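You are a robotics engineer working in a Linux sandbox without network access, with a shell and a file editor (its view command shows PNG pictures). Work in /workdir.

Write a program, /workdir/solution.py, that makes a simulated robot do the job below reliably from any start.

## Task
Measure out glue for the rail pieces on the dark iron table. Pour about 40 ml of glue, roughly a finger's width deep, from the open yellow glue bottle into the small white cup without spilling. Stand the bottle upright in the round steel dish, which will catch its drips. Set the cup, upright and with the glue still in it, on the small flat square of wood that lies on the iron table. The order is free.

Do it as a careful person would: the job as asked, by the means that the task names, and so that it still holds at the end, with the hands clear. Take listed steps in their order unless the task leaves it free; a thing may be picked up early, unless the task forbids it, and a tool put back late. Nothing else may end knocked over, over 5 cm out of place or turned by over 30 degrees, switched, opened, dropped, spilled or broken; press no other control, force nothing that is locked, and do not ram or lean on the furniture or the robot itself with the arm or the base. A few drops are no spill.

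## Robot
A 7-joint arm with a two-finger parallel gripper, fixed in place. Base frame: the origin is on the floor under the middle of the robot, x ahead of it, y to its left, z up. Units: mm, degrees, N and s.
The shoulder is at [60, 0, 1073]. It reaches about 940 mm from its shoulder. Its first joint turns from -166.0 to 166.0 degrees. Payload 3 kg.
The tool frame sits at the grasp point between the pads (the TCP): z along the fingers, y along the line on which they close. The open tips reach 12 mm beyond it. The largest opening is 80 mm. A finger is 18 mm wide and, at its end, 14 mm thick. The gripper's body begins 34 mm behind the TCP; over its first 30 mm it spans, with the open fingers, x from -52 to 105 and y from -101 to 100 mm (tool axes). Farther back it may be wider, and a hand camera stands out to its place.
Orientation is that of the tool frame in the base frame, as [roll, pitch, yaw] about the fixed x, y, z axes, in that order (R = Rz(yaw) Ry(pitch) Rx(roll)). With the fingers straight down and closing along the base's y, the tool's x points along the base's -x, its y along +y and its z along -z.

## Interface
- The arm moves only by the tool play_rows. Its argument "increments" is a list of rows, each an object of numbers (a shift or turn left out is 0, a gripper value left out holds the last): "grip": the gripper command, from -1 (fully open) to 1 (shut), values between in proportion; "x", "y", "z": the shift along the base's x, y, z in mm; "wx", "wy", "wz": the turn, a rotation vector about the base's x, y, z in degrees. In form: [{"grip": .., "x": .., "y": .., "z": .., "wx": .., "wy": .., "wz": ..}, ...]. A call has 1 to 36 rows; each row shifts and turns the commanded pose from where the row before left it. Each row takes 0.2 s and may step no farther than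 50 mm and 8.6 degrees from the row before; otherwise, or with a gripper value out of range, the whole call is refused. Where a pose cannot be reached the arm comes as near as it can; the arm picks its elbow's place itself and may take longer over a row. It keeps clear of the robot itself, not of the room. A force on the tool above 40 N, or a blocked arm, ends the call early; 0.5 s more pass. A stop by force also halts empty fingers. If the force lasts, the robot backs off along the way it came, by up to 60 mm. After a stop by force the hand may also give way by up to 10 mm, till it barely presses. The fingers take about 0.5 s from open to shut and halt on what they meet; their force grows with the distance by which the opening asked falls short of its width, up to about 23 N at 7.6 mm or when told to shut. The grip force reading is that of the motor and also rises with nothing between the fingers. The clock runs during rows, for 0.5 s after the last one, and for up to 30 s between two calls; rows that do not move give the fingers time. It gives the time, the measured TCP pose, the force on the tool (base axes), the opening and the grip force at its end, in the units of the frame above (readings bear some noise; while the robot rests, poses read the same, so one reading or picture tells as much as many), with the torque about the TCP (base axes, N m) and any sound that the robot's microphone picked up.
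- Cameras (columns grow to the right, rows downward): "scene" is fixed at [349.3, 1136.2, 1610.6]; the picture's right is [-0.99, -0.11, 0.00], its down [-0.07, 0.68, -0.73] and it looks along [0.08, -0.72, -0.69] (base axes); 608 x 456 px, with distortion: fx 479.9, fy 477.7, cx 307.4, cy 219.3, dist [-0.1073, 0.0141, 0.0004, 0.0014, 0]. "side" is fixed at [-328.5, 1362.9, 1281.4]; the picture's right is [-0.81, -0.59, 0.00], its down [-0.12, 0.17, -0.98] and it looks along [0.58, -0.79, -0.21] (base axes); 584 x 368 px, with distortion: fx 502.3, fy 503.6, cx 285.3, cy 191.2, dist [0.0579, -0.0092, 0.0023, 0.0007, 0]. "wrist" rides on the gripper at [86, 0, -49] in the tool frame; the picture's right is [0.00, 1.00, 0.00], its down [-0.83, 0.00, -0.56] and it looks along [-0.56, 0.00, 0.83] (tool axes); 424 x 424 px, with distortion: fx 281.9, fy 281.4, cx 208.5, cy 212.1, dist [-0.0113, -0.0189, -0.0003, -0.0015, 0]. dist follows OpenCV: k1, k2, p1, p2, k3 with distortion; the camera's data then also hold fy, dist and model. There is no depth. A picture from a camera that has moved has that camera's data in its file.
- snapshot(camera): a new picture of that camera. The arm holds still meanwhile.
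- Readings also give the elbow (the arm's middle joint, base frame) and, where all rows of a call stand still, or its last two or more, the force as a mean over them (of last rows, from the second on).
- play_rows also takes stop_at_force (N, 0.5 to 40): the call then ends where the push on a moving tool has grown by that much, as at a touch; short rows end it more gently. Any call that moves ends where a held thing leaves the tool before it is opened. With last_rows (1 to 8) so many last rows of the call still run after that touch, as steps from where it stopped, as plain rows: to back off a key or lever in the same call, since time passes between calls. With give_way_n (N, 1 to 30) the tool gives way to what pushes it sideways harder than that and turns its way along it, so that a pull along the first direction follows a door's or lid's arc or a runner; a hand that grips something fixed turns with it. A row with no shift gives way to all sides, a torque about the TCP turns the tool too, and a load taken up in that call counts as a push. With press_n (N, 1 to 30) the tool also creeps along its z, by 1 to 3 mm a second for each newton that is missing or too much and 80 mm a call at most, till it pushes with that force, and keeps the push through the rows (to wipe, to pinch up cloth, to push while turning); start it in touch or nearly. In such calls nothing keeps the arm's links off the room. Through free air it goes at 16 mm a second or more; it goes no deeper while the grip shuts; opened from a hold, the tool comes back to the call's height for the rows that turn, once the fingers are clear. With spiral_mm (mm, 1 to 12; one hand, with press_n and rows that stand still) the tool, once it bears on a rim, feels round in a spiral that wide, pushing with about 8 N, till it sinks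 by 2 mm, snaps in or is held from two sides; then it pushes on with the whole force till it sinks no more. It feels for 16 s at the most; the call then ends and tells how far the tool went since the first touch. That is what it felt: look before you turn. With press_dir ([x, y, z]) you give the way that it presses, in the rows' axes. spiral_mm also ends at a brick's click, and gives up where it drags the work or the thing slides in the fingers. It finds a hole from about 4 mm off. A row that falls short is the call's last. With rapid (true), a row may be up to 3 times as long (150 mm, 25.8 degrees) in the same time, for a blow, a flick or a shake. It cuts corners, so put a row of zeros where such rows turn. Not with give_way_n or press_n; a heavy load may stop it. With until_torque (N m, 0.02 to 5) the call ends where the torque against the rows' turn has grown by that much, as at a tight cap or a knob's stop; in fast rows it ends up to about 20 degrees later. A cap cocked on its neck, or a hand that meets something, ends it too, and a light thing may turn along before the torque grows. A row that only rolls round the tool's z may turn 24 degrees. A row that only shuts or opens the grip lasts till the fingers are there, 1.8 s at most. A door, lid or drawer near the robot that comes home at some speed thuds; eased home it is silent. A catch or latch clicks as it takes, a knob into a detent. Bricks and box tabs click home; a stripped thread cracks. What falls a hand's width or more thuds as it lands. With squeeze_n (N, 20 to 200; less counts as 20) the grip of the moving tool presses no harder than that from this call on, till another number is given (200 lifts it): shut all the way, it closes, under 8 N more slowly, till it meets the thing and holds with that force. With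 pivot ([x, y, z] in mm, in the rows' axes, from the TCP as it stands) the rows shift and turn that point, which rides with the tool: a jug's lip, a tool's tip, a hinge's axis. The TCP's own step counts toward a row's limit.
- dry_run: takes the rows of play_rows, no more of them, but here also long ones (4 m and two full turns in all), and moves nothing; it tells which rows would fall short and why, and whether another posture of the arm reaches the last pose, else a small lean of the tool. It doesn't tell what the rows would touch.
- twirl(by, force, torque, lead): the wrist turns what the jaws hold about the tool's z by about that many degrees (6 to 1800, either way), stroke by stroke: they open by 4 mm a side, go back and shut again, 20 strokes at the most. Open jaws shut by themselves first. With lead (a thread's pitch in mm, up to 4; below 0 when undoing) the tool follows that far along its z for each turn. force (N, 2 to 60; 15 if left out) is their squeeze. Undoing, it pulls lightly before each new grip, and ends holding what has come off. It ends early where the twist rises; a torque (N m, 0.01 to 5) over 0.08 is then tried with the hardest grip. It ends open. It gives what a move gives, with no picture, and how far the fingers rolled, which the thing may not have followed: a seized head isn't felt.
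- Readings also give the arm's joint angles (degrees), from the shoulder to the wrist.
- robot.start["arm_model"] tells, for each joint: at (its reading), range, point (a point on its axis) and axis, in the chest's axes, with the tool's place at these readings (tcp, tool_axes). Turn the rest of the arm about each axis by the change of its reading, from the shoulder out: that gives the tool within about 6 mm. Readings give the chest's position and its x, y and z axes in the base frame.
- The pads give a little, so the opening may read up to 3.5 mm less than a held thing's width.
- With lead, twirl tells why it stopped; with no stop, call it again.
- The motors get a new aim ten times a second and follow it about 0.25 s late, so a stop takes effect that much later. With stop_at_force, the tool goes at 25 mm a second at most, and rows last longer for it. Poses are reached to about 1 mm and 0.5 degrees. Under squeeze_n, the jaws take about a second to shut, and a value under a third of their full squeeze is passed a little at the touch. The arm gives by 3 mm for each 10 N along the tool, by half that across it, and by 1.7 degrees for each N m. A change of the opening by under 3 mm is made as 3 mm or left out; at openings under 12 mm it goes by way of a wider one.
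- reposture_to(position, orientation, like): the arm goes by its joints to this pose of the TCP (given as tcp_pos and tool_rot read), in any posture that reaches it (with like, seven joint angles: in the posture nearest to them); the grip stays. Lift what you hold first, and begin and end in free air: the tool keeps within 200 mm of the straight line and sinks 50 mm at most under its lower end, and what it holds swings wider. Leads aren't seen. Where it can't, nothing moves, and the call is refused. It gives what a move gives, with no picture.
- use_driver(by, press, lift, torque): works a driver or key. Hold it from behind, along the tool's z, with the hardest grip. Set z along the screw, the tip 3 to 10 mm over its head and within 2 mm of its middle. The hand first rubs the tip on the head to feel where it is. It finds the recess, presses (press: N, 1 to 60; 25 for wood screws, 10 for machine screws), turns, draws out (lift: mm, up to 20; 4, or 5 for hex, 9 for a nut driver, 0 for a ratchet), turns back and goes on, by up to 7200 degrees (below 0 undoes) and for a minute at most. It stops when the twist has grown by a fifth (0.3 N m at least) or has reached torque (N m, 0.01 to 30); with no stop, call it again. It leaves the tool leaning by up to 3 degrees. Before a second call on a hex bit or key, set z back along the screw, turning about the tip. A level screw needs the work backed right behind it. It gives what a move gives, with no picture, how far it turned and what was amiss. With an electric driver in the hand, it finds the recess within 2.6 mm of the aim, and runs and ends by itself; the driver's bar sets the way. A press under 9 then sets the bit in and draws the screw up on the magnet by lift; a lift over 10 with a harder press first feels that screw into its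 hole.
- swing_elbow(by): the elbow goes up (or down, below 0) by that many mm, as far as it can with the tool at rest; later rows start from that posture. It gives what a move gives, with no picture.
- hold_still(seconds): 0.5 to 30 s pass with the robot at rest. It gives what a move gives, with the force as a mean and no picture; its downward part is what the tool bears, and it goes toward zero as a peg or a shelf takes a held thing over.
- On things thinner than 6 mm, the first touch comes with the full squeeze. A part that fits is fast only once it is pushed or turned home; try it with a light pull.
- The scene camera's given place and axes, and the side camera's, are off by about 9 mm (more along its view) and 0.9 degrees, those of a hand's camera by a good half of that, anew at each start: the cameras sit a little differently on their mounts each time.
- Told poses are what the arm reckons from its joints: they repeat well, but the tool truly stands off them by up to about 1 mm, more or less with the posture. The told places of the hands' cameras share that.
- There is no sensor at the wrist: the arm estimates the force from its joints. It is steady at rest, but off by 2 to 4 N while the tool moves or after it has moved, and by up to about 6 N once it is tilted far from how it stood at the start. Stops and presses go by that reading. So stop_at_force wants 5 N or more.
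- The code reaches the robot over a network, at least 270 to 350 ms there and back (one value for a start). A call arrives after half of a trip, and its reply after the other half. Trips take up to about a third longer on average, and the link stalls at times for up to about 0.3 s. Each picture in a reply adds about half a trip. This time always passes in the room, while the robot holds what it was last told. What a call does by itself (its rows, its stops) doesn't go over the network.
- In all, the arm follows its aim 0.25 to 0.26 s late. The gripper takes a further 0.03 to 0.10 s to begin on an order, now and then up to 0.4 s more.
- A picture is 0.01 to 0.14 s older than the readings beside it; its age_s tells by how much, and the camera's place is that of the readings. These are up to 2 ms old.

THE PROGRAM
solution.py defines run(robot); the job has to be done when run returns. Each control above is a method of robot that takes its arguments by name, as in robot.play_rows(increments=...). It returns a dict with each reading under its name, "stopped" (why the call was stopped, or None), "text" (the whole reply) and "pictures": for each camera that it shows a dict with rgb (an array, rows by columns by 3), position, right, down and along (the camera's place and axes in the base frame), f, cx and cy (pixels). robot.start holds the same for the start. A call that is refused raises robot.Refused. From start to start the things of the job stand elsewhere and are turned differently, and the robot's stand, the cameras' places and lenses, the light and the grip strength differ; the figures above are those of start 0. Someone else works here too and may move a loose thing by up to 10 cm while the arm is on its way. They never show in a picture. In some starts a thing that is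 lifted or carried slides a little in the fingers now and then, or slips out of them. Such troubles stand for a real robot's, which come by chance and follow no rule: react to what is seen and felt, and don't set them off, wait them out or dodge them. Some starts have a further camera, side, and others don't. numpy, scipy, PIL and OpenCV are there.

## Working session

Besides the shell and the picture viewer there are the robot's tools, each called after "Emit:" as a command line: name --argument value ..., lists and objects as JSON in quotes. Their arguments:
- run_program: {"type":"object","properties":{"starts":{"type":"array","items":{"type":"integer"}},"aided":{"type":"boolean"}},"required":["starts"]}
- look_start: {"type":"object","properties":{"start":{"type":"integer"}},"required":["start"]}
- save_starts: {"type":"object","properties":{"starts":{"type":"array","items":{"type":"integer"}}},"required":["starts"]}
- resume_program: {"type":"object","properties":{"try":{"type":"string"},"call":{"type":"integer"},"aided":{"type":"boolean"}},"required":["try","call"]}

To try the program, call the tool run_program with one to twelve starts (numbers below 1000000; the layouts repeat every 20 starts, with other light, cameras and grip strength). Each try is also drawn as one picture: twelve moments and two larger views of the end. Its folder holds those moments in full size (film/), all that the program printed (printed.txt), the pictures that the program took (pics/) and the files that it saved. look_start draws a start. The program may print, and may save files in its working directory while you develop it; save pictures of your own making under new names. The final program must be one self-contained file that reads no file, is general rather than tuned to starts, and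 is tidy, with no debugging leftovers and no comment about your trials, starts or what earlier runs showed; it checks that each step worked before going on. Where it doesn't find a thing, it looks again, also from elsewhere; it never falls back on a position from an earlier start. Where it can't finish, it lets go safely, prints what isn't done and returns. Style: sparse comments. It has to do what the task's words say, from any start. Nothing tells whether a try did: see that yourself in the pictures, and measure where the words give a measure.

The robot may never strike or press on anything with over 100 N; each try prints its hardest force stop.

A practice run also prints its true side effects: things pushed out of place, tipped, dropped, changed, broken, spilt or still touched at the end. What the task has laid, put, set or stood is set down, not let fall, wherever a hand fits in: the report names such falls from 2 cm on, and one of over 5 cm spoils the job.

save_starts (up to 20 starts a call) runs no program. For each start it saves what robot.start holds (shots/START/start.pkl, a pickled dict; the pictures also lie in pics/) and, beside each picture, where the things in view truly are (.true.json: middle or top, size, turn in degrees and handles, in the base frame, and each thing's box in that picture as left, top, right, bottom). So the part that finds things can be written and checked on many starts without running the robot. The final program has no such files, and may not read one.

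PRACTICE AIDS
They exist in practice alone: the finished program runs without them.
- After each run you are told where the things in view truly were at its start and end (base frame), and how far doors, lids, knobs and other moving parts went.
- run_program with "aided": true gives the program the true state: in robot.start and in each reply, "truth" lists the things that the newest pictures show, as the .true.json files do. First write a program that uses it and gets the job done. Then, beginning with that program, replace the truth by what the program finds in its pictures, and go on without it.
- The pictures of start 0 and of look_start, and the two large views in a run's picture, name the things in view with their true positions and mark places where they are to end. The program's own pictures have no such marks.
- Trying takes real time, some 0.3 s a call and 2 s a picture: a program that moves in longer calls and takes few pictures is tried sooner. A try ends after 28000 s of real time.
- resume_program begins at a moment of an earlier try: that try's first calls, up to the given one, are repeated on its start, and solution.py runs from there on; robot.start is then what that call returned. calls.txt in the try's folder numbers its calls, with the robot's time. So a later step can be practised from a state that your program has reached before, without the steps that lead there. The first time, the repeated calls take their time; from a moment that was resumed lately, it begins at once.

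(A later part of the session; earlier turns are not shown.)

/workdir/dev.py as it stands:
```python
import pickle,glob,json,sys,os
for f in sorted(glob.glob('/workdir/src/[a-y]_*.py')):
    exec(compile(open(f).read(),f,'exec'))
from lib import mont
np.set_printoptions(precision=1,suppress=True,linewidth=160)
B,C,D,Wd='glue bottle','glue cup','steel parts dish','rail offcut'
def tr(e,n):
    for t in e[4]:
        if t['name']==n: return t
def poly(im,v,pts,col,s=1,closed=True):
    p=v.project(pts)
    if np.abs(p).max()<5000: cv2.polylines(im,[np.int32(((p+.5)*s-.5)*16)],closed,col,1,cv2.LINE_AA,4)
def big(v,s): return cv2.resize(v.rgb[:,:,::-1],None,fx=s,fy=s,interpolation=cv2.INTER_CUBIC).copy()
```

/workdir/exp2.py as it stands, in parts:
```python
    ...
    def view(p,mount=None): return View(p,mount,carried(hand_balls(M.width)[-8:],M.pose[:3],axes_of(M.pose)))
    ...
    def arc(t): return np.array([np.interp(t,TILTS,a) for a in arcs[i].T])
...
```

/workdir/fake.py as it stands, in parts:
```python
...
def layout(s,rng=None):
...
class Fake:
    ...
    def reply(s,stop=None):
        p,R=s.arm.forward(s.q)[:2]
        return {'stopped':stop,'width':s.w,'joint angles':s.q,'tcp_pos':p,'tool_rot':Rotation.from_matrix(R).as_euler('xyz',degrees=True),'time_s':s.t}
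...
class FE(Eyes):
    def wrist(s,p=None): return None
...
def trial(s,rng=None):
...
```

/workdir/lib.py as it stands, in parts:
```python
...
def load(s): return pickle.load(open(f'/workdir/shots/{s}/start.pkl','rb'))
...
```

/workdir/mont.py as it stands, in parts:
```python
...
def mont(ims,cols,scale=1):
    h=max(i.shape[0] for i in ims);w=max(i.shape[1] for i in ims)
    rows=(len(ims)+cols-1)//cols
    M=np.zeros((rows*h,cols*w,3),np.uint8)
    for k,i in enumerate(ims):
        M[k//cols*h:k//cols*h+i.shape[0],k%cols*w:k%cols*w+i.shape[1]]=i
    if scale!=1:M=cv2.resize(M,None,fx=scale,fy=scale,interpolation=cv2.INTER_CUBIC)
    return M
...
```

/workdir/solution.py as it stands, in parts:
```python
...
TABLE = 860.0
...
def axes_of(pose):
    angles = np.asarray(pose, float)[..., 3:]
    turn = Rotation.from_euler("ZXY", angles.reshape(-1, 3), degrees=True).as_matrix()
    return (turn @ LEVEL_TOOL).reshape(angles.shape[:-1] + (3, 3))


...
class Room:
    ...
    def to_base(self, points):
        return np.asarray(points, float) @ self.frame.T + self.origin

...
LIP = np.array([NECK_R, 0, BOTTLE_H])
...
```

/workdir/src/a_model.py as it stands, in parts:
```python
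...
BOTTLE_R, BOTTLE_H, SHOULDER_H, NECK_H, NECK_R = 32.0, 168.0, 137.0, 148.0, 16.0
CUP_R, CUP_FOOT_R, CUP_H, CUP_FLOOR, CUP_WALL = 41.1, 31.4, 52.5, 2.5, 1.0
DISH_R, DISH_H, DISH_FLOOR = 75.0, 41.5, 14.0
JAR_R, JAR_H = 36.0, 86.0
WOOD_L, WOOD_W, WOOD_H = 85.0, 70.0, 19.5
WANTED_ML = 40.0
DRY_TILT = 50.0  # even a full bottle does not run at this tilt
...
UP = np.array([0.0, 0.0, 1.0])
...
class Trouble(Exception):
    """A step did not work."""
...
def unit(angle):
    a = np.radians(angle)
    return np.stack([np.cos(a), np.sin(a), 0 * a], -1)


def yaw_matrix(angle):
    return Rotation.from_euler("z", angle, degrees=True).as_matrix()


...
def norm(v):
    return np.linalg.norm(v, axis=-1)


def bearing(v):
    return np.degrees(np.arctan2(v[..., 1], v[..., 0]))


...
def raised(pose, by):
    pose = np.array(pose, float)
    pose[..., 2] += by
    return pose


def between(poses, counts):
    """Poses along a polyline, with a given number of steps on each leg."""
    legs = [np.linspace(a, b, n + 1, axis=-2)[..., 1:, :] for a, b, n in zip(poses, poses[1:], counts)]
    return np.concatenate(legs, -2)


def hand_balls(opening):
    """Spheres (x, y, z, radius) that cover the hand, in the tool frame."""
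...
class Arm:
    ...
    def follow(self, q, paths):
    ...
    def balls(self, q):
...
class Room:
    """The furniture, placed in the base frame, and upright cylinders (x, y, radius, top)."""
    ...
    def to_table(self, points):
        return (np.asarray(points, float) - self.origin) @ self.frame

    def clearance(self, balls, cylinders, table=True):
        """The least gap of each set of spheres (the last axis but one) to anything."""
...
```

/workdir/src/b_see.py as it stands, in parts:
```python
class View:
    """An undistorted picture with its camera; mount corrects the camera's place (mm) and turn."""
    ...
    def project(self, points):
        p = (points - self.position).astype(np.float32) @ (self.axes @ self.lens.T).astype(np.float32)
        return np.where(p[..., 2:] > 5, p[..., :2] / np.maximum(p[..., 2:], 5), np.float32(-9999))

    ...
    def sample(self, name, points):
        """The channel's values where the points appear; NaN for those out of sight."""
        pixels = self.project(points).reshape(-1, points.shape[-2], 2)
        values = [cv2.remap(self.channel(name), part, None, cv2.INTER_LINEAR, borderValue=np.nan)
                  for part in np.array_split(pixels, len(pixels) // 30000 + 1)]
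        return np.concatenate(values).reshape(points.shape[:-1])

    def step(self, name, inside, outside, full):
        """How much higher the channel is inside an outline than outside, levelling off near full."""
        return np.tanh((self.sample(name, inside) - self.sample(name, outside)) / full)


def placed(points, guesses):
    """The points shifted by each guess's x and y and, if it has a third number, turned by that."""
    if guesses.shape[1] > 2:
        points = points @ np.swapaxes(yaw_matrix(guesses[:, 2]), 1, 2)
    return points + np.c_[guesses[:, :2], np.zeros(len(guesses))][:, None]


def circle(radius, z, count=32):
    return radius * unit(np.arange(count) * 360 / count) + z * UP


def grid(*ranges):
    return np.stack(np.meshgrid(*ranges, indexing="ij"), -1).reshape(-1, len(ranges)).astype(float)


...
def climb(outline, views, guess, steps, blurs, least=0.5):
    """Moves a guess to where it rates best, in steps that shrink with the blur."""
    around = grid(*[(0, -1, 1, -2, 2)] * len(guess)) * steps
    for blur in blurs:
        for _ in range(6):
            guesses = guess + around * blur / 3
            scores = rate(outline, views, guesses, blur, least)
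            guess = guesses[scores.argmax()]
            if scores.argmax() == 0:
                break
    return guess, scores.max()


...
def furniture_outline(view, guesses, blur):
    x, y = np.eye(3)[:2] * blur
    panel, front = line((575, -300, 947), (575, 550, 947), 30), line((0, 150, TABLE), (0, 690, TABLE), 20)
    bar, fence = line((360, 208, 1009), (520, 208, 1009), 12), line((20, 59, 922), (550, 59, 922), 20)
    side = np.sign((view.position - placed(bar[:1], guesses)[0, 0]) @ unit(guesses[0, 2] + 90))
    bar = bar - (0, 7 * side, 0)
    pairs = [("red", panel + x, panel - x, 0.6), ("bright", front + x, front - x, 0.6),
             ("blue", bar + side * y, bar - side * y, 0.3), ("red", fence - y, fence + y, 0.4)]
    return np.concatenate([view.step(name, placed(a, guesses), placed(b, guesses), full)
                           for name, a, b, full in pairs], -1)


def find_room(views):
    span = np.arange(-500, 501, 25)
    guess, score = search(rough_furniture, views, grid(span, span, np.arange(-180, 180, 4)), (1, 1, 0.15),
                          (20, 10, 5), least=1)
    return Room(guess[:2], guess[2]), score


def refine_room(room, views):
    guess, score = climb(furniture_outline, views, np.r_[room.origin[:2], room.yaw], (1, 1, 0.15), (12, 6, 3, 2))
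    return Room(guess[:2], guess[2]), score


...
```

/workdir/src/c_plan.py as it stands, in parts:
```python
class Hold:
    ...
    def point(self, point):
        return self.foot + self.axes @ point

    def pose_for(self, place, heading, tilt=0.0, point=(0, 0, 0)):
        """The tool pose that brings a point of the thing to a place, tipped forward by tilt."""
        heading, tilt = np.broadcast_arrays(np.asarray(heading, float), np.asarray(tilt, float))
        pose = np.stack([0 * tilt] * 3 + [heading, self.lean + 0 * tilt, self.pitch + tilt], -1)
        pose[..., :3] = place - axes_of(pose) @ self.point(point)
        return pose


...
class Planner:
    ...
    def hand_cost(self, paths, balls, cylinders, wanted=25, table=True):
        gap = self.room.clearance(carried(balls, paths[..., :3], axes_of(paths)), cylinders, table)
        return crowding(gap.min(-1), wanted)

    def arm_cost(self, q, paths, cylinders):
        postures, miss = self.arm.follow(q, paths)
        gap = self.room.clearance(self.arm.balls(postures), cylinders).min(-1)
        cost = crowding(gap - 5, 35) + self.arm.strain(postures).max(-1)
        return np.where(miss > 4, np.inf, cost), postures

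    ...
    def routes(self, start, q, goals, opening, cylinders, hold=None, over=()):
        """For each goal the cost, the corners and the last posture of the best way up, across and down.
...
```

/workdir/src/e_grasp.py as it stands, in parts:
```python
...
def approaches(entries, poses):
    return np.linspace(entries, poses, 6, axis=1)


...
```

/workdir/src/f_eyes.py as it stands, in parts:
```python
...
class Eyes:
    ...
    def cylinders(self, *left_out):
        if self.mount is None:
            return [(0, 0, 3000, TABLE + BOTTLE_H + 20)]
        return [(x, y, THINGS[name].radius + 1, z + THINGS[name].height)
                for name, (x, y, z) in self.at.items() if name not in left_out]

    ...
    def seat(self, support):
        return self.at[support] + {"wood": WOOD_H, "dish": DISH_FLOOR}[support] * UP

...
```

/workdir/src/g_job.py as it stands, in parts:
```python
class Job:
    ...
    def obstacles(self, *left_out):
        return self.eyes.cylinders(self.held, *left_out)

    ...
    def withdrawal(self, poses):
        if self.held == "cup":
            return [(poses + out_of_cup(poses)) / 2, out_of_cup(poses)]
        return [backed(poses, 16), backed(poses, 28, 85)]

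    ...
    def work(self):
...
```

```bash
cd /workdir && cat > t_dbg.py <<'E'
from fake import *
for s in range(26,180,20):
    r,at=layout(6,np.random.default_rng(s))
    if abs(r.to_table(at['dish'])[0]-298.4)<1:break
print()
j=trial(6,np.random.default_rng(s));m=j.move;P=j.planner;print(m.pose,m.q,j.arm.limits.T)
hs=np.arange(-60,200,20.);downs=j.hold.pose_for(j.eyes.seat('dish'),hs);overs=raised(downs,50)
paths=np.concatenate([approaches(overs,downs),between([downs,*j.withdrawal(downs)],(1,3))],1)
c,co,q=P.routes(m.pose,m.q,overs,62,j.obstacles('dish'),j.hold,j.eyes.cylinders(*set(THINGS)-{'dish'}))
hc=P.hand_cost(paths,hand_balls(80),j.obstacles(),16);ac,Q=P.arm_cost(q,paths,j.obstacles())
for i,h in enumerate(hs):
    p=between(list(co[i:i+1].swapaxes(0,1)),(3,16,16,3));po,miss=j.arm.follow(m.q,p)
    print(h,c[i].round(1),hc[i].round(1),ac[i].round(1),q[i],miss,P.room.clearance(j.arm.balls(po),j.obstacles()).min().round(),co[i,1,2].round())
E
python3 t_dbg.py | tail -17
```

```text
6   moved dish [298.4 323.6] v 5 pucw tac po tab pubd Trouble: there is no clear way for the bottle to the dish
pubd GAVE UP there is no clear way for the bottle to the table t=125 cpu=5;
[ 548.   319.7 1064.   144.    -0.    14. ] [ 23.3  34.8 -11.6  84.7  60.1 118.2  45.9] [[-164.  -99. -164.    6. -164.  -33. -209.]
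 [ 164.   99.  164.  174.  164.  179.  119.]]
-60.0 inf 0.0 inf [ 76.2  84.7 -75.4  27.    0.4 102.5 -83.3] [169.2] 67.0 1074.0
-40.0 inf 0.0 inf [ 69.   87.2 -76.   13.8   0.   94.8 -88.2] [194.3] 46.0 1074.0
-20.0 inf 0.0 inf [ 59.7  69.    2.   38.1  92.1 -33.  112.6] [306.5] 101.0 1064.0
0.0 inf 0.0 inf [ 60.   74.3   2.9  24.7 102.5 -33.   91.1] [226.] 98.0 1064.0
20.0 inf 0.0 10.9 [ 91.7  72.5 -66.7  63.4 164.  -14.6  82.8] [163.3] 96.0 1064.0
40.0 inf 0.0 inf [ 91.4  52.8 -56.3  84.2 164.   14.1  52.6] [102.6] 97.0 1064.0
60.0 0.6 inf 0.3 [ 50.4  33.6  -5.2  89.  141.9  23.4  35.2] [0.] 83.0 1064.0
80.0 0.7 inf 0.2 [ 44.6  34.5  -4.1  90.4 112.4  41.8  52.9] [0.] 50.0 1064.0
100.0 1.5 inf inf [39.8 40.9 -5.4 81.2 94.1 62.8 61.1] [0.] 19.0 1064.0
120.0 4.8 inf inf [34.9 55.  -5.2 57.7 81.7 84.5 68.1] [0.] 11.0 1074.0
140.0 inf inf inf [0. 0. 0. 0. 0. 0. 0.] [1162.6] -58.0 0.0
160.0 inf inf inf [0. 0. 0. 0. 0. 0. 0.] [1162.6] -58.0 0.0
180.0 inf inf inf [ 17.7  81.8  71.   27.6  -0.9 124.3  76.2] [167.3] 26.0 1074.0
```

```bash
cd /workdir && python3 - <<'E'
p='/workdir/src/b_see.py';s=open(p).read()
a=s.index('def placed(');b=s.index('def circle(')
s=s[:a]+'''def placed(points, guesses):
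    """The points as each guess (x, y, z, turn) would put them."""
    return points @ np.swapaxes(yaw_matrix(guesses[:, 3]), 1, 2) + guesses[:, None, :3]


'''+s[b:]
s=s.replace("around = grid(*[(0, -1, 1, -2, 2)] * len(guess)) * steps","around = grid(*[np.array([0, -1, 1, -2, 2]) * step if step else [0] for step in steps])")
s=s.replace("unit(guesses[0, 2] + 90)","unit(guesses[0, 3] + 90)")
s=s.replace("""grid(span, span, np.arange(-180, 180, 4)), (1, 1, 0.15),
                          (20, 10, 5), least=1)
    return Room(guess[:2], guess[2]), score""","""grid(span, span, [0], np.arange(-180, 180, 4)), (1, 1, 0, 0.15),
                          (20, 10, 5), least=1)
    return Room(guess[:2], guess[3]), score""")
s=s.replace("""np.r_[room.origin[:2], room.yaw], (1, 1, 0.15), (12, 6, 3, 2))
    return Room(guess[:2], guess[2]), score""","""np.r_[room.origin, room.yaw], (1, 1, 0, 0.15), (12, 6, 3, 2))
    return Room(guess[:2], guess[3]), score""")
open(p,'w').write(s)
E
cat > src/bb_things.py <<'E'


def ring(guesses, radius, height, blur, count=32):
    """Points just inside and just outside a level circle."""
    return [guesses[:, None, :3] + circle(radius + side * blur, height, count) for side in (-1, 1)]


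def silhouette(view, guesses, blur, foot, top, counts):
    """Points just inside and outside the edge of an upright cone between two (radius, height) circles.

    counts tells how many lie on the foot's near arc, on each flank and on the top's far arc.
    """
    eye = view.position - guesses[:, :3]
    widening = (top[0] - foot[0]) * (eye[:, 2] - foot[1]) / (top[1] - foot[1])
    flank = np.degrees(np.arccos(np.clip((foot[0] + widening) / (norm(eye[:, :2]) + 1e-6), -1, 1)))[:, None]
    near, up, far = [(np.arange(count) + 0.5) / max(count, 1) for count in counts]
    angles = np.c_[flank * (2 * near - 1), flank + 0 * up, -flank + 0 * up, flank + (360 - 2 * flank) * far]
    along = np.r_[0 * near, up, up, 1 + 0 * far]
    outward = unit(bearing(eye)[:, None] + angles)
    outward[(flank < 15) & (along < 1)] = np.nan
    radius, height = np.interp(along, (0, 1), (foot[0], top[0])), np.interp(along, (0, 1), (foot[1], top[1]))
    edge = guesses[:, None, :3] + radius[:, None] * outward + height[:, None] * UP
    return edge - blur * outward, edge + blur * outward


def cup_outline(view, guesses, blur):
    inside, outside = ring(guesses, CUP_R, CUP_H, blur)
    rim = view.step("white", inside, outside, 0.4) - np.clip(4 * view.sample("yellow", inside) - 0.9, 0, 1)
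    wall = view.step("red", *silhouette(view, guesses, blur, (CUP_FOOT_R, 0), (CUP_R, CUP_H), (6, 3, 0)), 0.3)
    return np.c_[rim, wall]


def bottle_outline(view, guesses, blur):
    body = silhouette(view, guesses, blur, (BOTTLE_R, 2), (BOTTLE_R, SHOULDER_H), (8, 11, 8))
    neck = silhouette(view, guesses, min(blur, 6), (NECK_R, NECK_H), (NECK_R, BOTTLE_H), (0, 1, 6))
    return np.concatenate([view.step("yellow", *edge, 0.15) for edge in (body, neck)], 1)


def jar_outline(view, guesses, blur):
    return view.step("warm", *silhouette(view, guesses, blur, (JAR_R, 0), (JAR_R, JAR_H), (10, 6, 10)), 0.3)


def dish_outline(view, guesses, blur):
    inside, outside = ring(guesses, DISH_R, DISH_H, blur)
    lip = ring(guesses, DISH_R - blur / 4, DISH_H, 0)[0]
    rim = np.maximum(view.step("red", lip, outside, 0.4), view.step("warm", inside, outside, 0.15))
    floor = view.step("bright", *ring(guesses, DISH_FLOOR_R, DISH_FLOOR, blur, 16), 0.4)
    return np.c_[rim, floor]


def wood_outline(view, guesses, blur):
    normals = np.repeat(unit(np.arange(4) * 90.0), 8, 0)
    half = np.array([WOOD_L, WOOD_W, 0]) / 2
    edge = (normals + np.cross(UP, normals) * np.tile(np.linspace(-0.85, 0.85, 8), 4)[:, None]) * half
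    top = placed(edge + WOOD_H * UP, guesses)
    outward = placed(normals, guesses) - guesses[:, None, :3]
    lowest = top - WOOD_H * UP * (((view.position - top) * outward).sum(-1, keepdims=True) > 0)
    inside, outside = top - blur * outward, lowest + blur * outward
    return np.minimum(view.step("red", inside, outside, 0.5), view.step("warm", lowest - blur * outward, outside, 0.2))


def cup_inner_radius(height):
    return CUP_FOOT_R - CUP_WALL + (CUP_R - CUP_FOOT_R) * height / CUP_H


def volume_at(level):
    low, high = cup_inner_radius(CUP_FLOOR), cup_inner_radius(level)
    return np.pi * (level - CUP_FLOOR) * (low ** 2 + low * high + high ** 2) / 3000


def glue_volume(view, cup):
    """The ml of glue in the cup, from where the yellow meets its wall or else from the puddle's size."""
    def yellow(points):
        eye = view.position - cup
        at_rim = points + (eye - points) * (CUP_H - points[..., 2:]) / (eye[2] - points[..., 2:])
        return np.where(norm(at_rim[..., :2]) < CUP_R - 2.5, view.sample("yellow", cup + points), np.nan)

    def middle(values):
        return np.array([np.median(row[np.isfinite(row)]) if np.isfinite(row).sum() > 9 else 0 for row in values])

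    levels = np.arange(CUP_FLOOR - 2, CUP_H - 6, 0.25)
    wall = yellow(np.stack([circle(cup_inner_radius(level), level, 90) for level in levels]))
    floor = yellow(np.stack([circle(radius, CUP_FLOOR, 60) for radius in 29 * np.linspace(0.02, 1, 20) ** 0.5]))
    if np.isfinite(floor).mean() < 0.1:
        raise Trouble("the inside of the cup can't be seen")
    covered = (floor > middle(wall[-24:]).min() + 0.17).sum() / np.isfinite(floor).sum()
    edge = middle(-ndimage.gaussian_filter1d(wall, 3, axis=0, order=1)).argmax()
    if covered > 0.7 and middle(wall[[max(edge - 12, 0)]] - wall[[min(edge + 12, len(wall) - 1)]])[0] > 0.08:
        return max(volume_at(levels[edge]), PUDDLE_ML * covered)
    return PUDDLE_ML * covered
E
sed -i 's/^DISH_R, DISH_H, DISH_FLOOR = .*/DISH_R, DISH_H, DISH_FLOOR_R, DISH_FLOOR = 75.0, 41.5, 62.0, 14.0/; s/^WANTED_ML = 40.0/WANTED_ML = 40.0\nPUDDLE_ML = 18.0  # thick glue needs this much to cover the floor of the cup/' src/a_model.py
sed -i "s/\[a-y\]_\*.py/[a-y]*_*.py/" dev.py
python3 - <<'E'
from dev import *
ims=[]
for run,m,idx in (('007_start14',[1.81, -4.62, 2.19, 0.02, -0.32, -0.25],(0,2,3)),('007_start1',[-0.33, -3.2, 3.53, 0.09, 0.31, 0.15],(1,2,3))):
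    L=pickle.load(open(f'runs/{run}/log.pkl','rb'));m=np.array(m)
    for i in idx:
        e=L[i];v=View(e[2],m);im=big(v,1.5)
        for n,f in ((D,lambda g:ring(g,75,41.5,0)[0]),(D,lambda g:ring(g,62,14,0)[0]),(B,lambda g:silhouette(v,g,0,(32,2),(32,137),(8,11,8))[0]),(B,lambda g:silhouette(v,g,0,(16,148),(16,168),(0,1,6))[0])):
            t=tr(e,n)
            if t:
                for p in v.project(f(np.array([[*t['centre'][:2],860.,0]])))[0]: cv2.circle(im,np.int32(p*1.5+.25),1,(0,0,255),-1)
        ims.append(im)
    for e in L[19:43]:
        if e[1]!='wrist' or e[0] in('back','prepour'):continue
        v=View(e[2],m);g,sc=climb(cup_outline,[v],np.array([*tr(e,C)['centre'][:2],879.5,0]),(1,1,.6,0),(3,1.5,.8),.3)
        print(f'{e[0]}:{glue_volume(v,g[:3]):.0f} {sc:.2f} {g[2]:.1f}',end=' | ')
    print()
cv2.imwrite('v/a.png',mont(ims,3,1))
E
```

```text
t50:0 0.57 881.0 | t54:0 0.68 880.3 | t56:0 0.73 880.0 | t58:0 0.75 879.9 | t60:0 0.74 880.6 | t62:0 0.77 880.1 | t64:0 0.77 880.1 | t66:0 0.76 880.2 | t68:0 0.79 879.8 | t70:0 0.79 880.6 | t72:0 0.80 879.4 | t74:0 0.73 880.3 | t76:8 0.67 880.1 | t78:21 0.65 879.2 | t80:27 0.59 879.5 | t82:41 0.60 879.7 | w:51 0.60 879.9 | w:59 0.59 879.5 | w:65 0.62 879.9 | w:64 0.61 880.0 | w:74 0.58 880.4 | w:76 0.64 879.6 | 
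t50:0 0.85 878.6 | t54:0 0.83 879.7 | t56:0 0.87 879.1 | t58:0 0.93 879.2 | t60:0 0.94 879.3 | t62:0 0.94 879.9 | t64:0 0.94 879.2 | t66:0 0.93 879.7 | t68:0 0.93 879.7 | t70:0 0.91 879.7 | t72:0 0.92 879.5 | t74:0 0.92 879.8 | t76:0 0.92 879.8 | t78:0 0.88 879.9 | t80:0 0.89 879.6 | t82:9 0.82 879.5 | w:14 0.88 880.1 | w:18 0.88 879.8 | w:18 0.87 879.9 | w:19 0.88 880.1 | w:23 0.88 880.1 | w:21 0.86 879.7 | 
```

View /workdir/v/a.png

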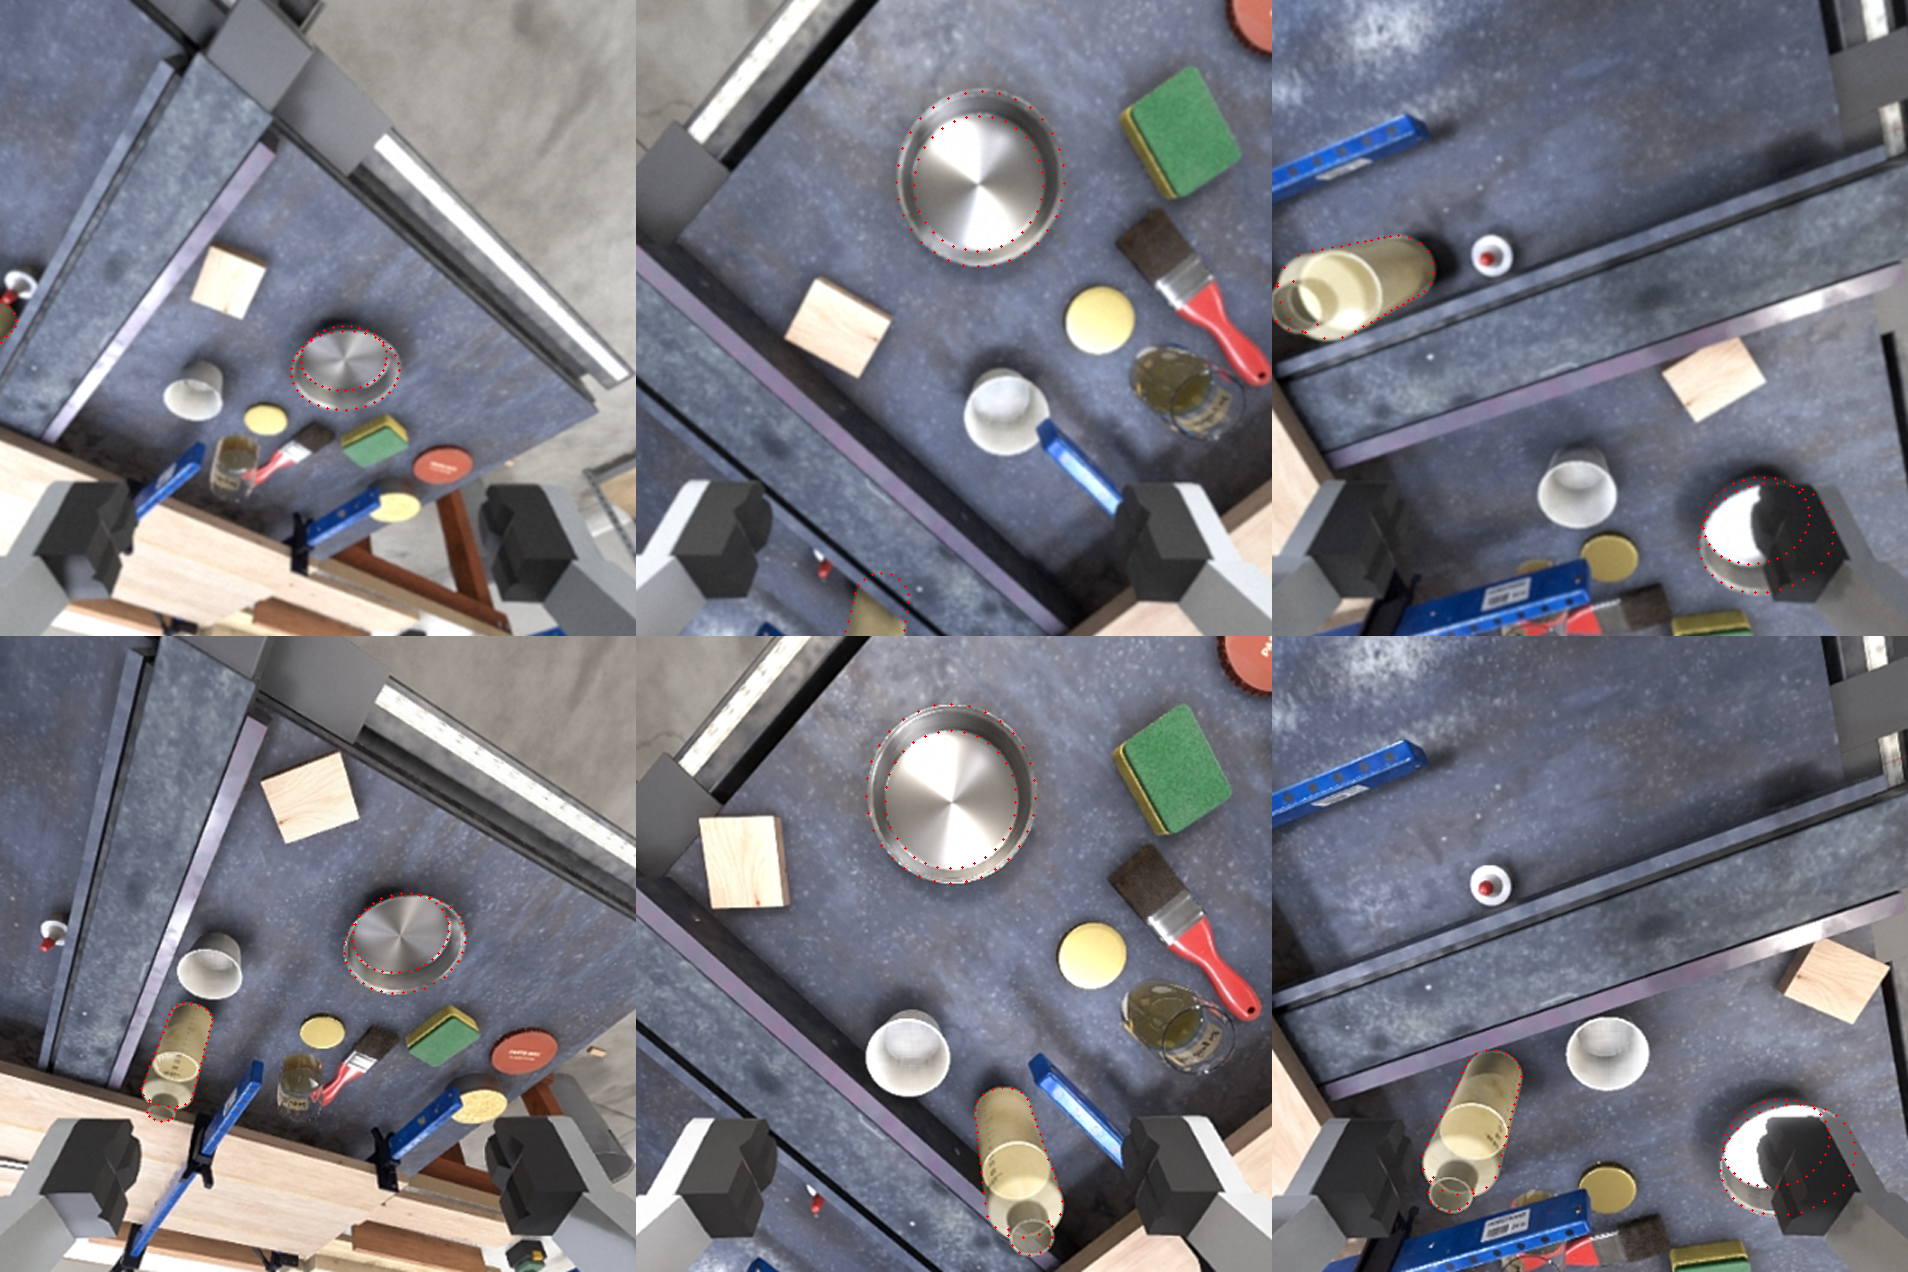

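```bash
cd /workdir && python3 - <<'E'
p='/workdir/src/bb_things.py';s=open(p).read()
s=s.replace("(JAR_R, 0), (JAR_R, JAR_H), (10, 6, 10))","(JAR_R - 2, 0), (JAR_R - 2, JAR_H / 2), (10, 6, 10))")
s=s.replace('''def cup_inner_radius(''','''def fit_rim(view, cup):
    """The cup's place to a fraction of a mm, from its rim's edge; None unless that is seen near cup."""
    spokes = np.stack([circle(radius, CUP_H, 120) for radius in CUP_R + np.arange(-6, 6, 0.15)], 1) + cup
    fall = -ndimage.gaussian_filter1d(view.sample("white", spokes), 3, axis=1, order=1)
    clear = np.isfinite(fall).all(1) & (np.nan_to_num(fall).max(1) > 0.012)
    if clear.sum() < 24:
        return None
    rays = spokes[clear, fall[clear].argmax(1)] - view.position

    def residuals(place):
        rim = view.position + rays * (place[2] + CUP_H - view.position[2]) / rays[:, 2:]
        return np.r_[norm(rim[:, :2] - place[:2]) - CUP_R, 0.3 * (place[2] - cup[2])]

    fit = least_squares(residuals, least_squares(residuals, cup, loss="soft_l1").x, loss="cauchy", f_scale=0.3)
    return fit.x if (np.abs(fit.fun) < 0.6).sum() > max(20, 0.5 * clear.sum()) else None


def cup_inner_radius(''')
open(p,'w').write(s)
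E
python3 - <<'E'
from dev import *
for run,m in (('007_start14',[1.81, -4.62, 2.19, 0.02, -0.32, -0.25]),('007_start1',[-0.33, -3.2, 3.53, 0.09, 0.31, 0.15])):
    L=pickle.load(open(f'runs/{run}/log.pkl','rb'));m=np.array(m)
    for e in L[19:21]+L[29:43]:
        if e[1]!='wrist' or e[0] in('back','prepour'):continue
        v=View(e[2],m);g=fit_rim(v,np.array([*tr(e,C)['centre'][:2],879.5]))
        print(f'{e[0]}:{glue_volume(v,g):.0f} {g[2]:.1f}' if g is not None else None,end=' | ')
    print()
E
cat > z_log.py <<'E'

import pickle, contextlib, traceback
NM={'bottle':'glue bottle','cup':'glue cup','dish':'steel parts dish','wood':'rail offcut'}
class Spy:
    """logs every call"""
    def __init__(s,robot):
        s.r=robot;s.start=robot.start;s.Refused=robot.Refused;s.log=[];s.T={};s.job=None;s.last=robot.start;s.upd(robot.start)
    def upd(s,r):
        for t in r.get('truth',[]):
            n=t['name'];held=s.job and s.job.held and NM[s.job.held]
            if n in s.T and n!=held and n!=getattr(s,'was',None) and norm(np.array(t['centre'])-s.T[n]['centre'])>3: print('   MOVED',n,s.T[n]['centre'],t['centre'],t['tilt'],s.last['time_s'])
            s.T[n]=t
        s.was=s.job and s.job.held and NM[s.job.held]
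    def __getattr__(s,n):
        def f(**k):
            r=getattr(s.r,n)(**k)
            if n=='snapshot':
                s.upd(r);j=s.job;c=k['camera']
                tag='/'.join([f.name for f in traceback.extract_stack() if f.name in TAGS][-3:])
                s.log.append((tag,c,r['pictures'][c],{k:v for k,v in s.last.items() if k not in('pictures','truth','arm_model')},r.get('truth',[]),
                    dict(at=dict(j.eyes.at),held=j.held,hold=j.hold and dict(vars(j.hold)),mount=j.eyes.mount,room=j.eyes.room and (j.eyes.room.origin,j.eyes.room.yaw),T=dict(s.T),tilt=j.tilt)))
            else:
                s.last=r
                if r['stopped']: print('   stop',r['time_s'],r['stopped'][:60],r['tcp_pos'],r['width'],r['contact_force'])
            return r
        return f
TAGS='survey locate take put pour trickle inspect step carry settled check_hold gauge recover put_aside'.split()
def traced(job):
    for n in ('take','pour','put','hover','set_down','inspect','put_aside','trickle'):
        def w(f,n=n):
            def g(*a): print(job.move.time,n,*[x for x in a if isinstance(x,str)],job.move.pose,job.move.width,job.move.reply['grasp_force']);return f(*a)
            return g
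        setattr(job,n,w(getattr(job,n)))
E
cat > z_aided.py <<'E'

class TruthEyes(Eyes):
    def place(s,n):
        t=s.robot.T[NM[n]];z=t['foot_top_z'][0]
        return np.r_[t['centre'][:2],min((TABLE,TABLE+WOOD_H,TABLE+DISH_FLOOR),key=lambda a:abs(a-z))]
    def seek(s,views):
        for n in NM:
            if NM[n] in s.robot.T: s.at[n]=s.place(n)
        s.at['jar']=s.room.to_base([460,319,TABLE])
    def review(s,name,held,hold):
        s.robot.snapshot(camera='scene');s.wrist();o={}
        for n in NM:
            if n!=held: o[n]=norm(s.place(n)-s.at[n]);s.at[n]=s.place(n)
        return o
    def update_hold(s,H,look=True):
        if look: s.wrist()
        M=s.move;t=s.robot.T[NM['bottle']];nom=M.pose[5]-H.pitch
        tilt=t['tilt'] if nom>20 else nom
        ax=Rotation.from_euler('ZY',[M.pose[3],tilt],degrees=True).as_matrix()
        H.axes=axes_of(M.pose).T@ax;H.foot=(np.array(t['centre'])-84*ax[:,2]-M.pose[:3])@axes_of(M.pose);H.pitch+=nom-tilt
        if look: print('   hold',H.foot,round(H.pitch,1),t['tilt'])
    def gauge(s,hold=None):
        v=s.wrist()
        if hold:
            old=hold.point(LIP);keep=dict(vars(hold));s.update_hold(hold,False)
            if norm(hold.point(LIP)-old)<2.5 and abs(hold.pitch-keep['pitch'])<2.5: vars(hold).update(keep)
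            else: print('   hold',hold.foot,round(hold.pitch,1))
        c=s.place('cup');d=norm(c-s.at['cup']);s.at['cup']=c;g=fit_rim(v,c)
        vol=glue_volume(v,c if g is None else g)
        print(f'   {s.move.time} {s.robot.job.tilt:.1f} {vol:.1f}','NORIM' if g is None else '');return vol,d
def run(robot):
    global Eyes
    Eyes=TruthEyes;np.set_printoptions(precision=1,suppress=True,linewidth=150)
    with open('out.txt','w') as f,contextlib.redirect_stdout(f):
        spy=Spy(robot);job=spy.job=Job(spy);traced(job)
        try: job.work();e=f'ok {job.poured:.0f}'
        except Exception as x: e='FAILED '+repr(x)[:100];print(traceback.format_exc())
    print(e);pickle.dump(spy.log,open('log.pkl','wb'))
E
cat src/*.py z_log.py z_aided.py > solution.py; ls src; python3 -c "exec(open('solution.py').read())"
```

```text
t50:0 882.1 | t54:0 881.1 | t72:0 879.9 | t74:0 879.9 | t76:8 879.7 | t78:19 879.6 | t80:27 879.7 | t82:40 879.8 | w:51 879.8 | w:58 879.8 | w:64 879.7 | w:68 879.7 | w:73 879.7 | w:74 879.8 | 
t50:0 879.4 | t70:0 879.1 | t72:0 879.1 | t74:0 879.3 | t76:0 879.3 | t78:0 879.2 | t80:0 879.3 | t82:9 879.3 | w:14 879.4 | w:18 879.4 | w:20 879.4 | w:20 879.4 | w:19 879.4 | w:19 879.4 | 
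a_model.py
b_see.py
bb_things.py
c_plan.py
d_move.py
e_grasp.py
f_eyes.py
g_job.py
```

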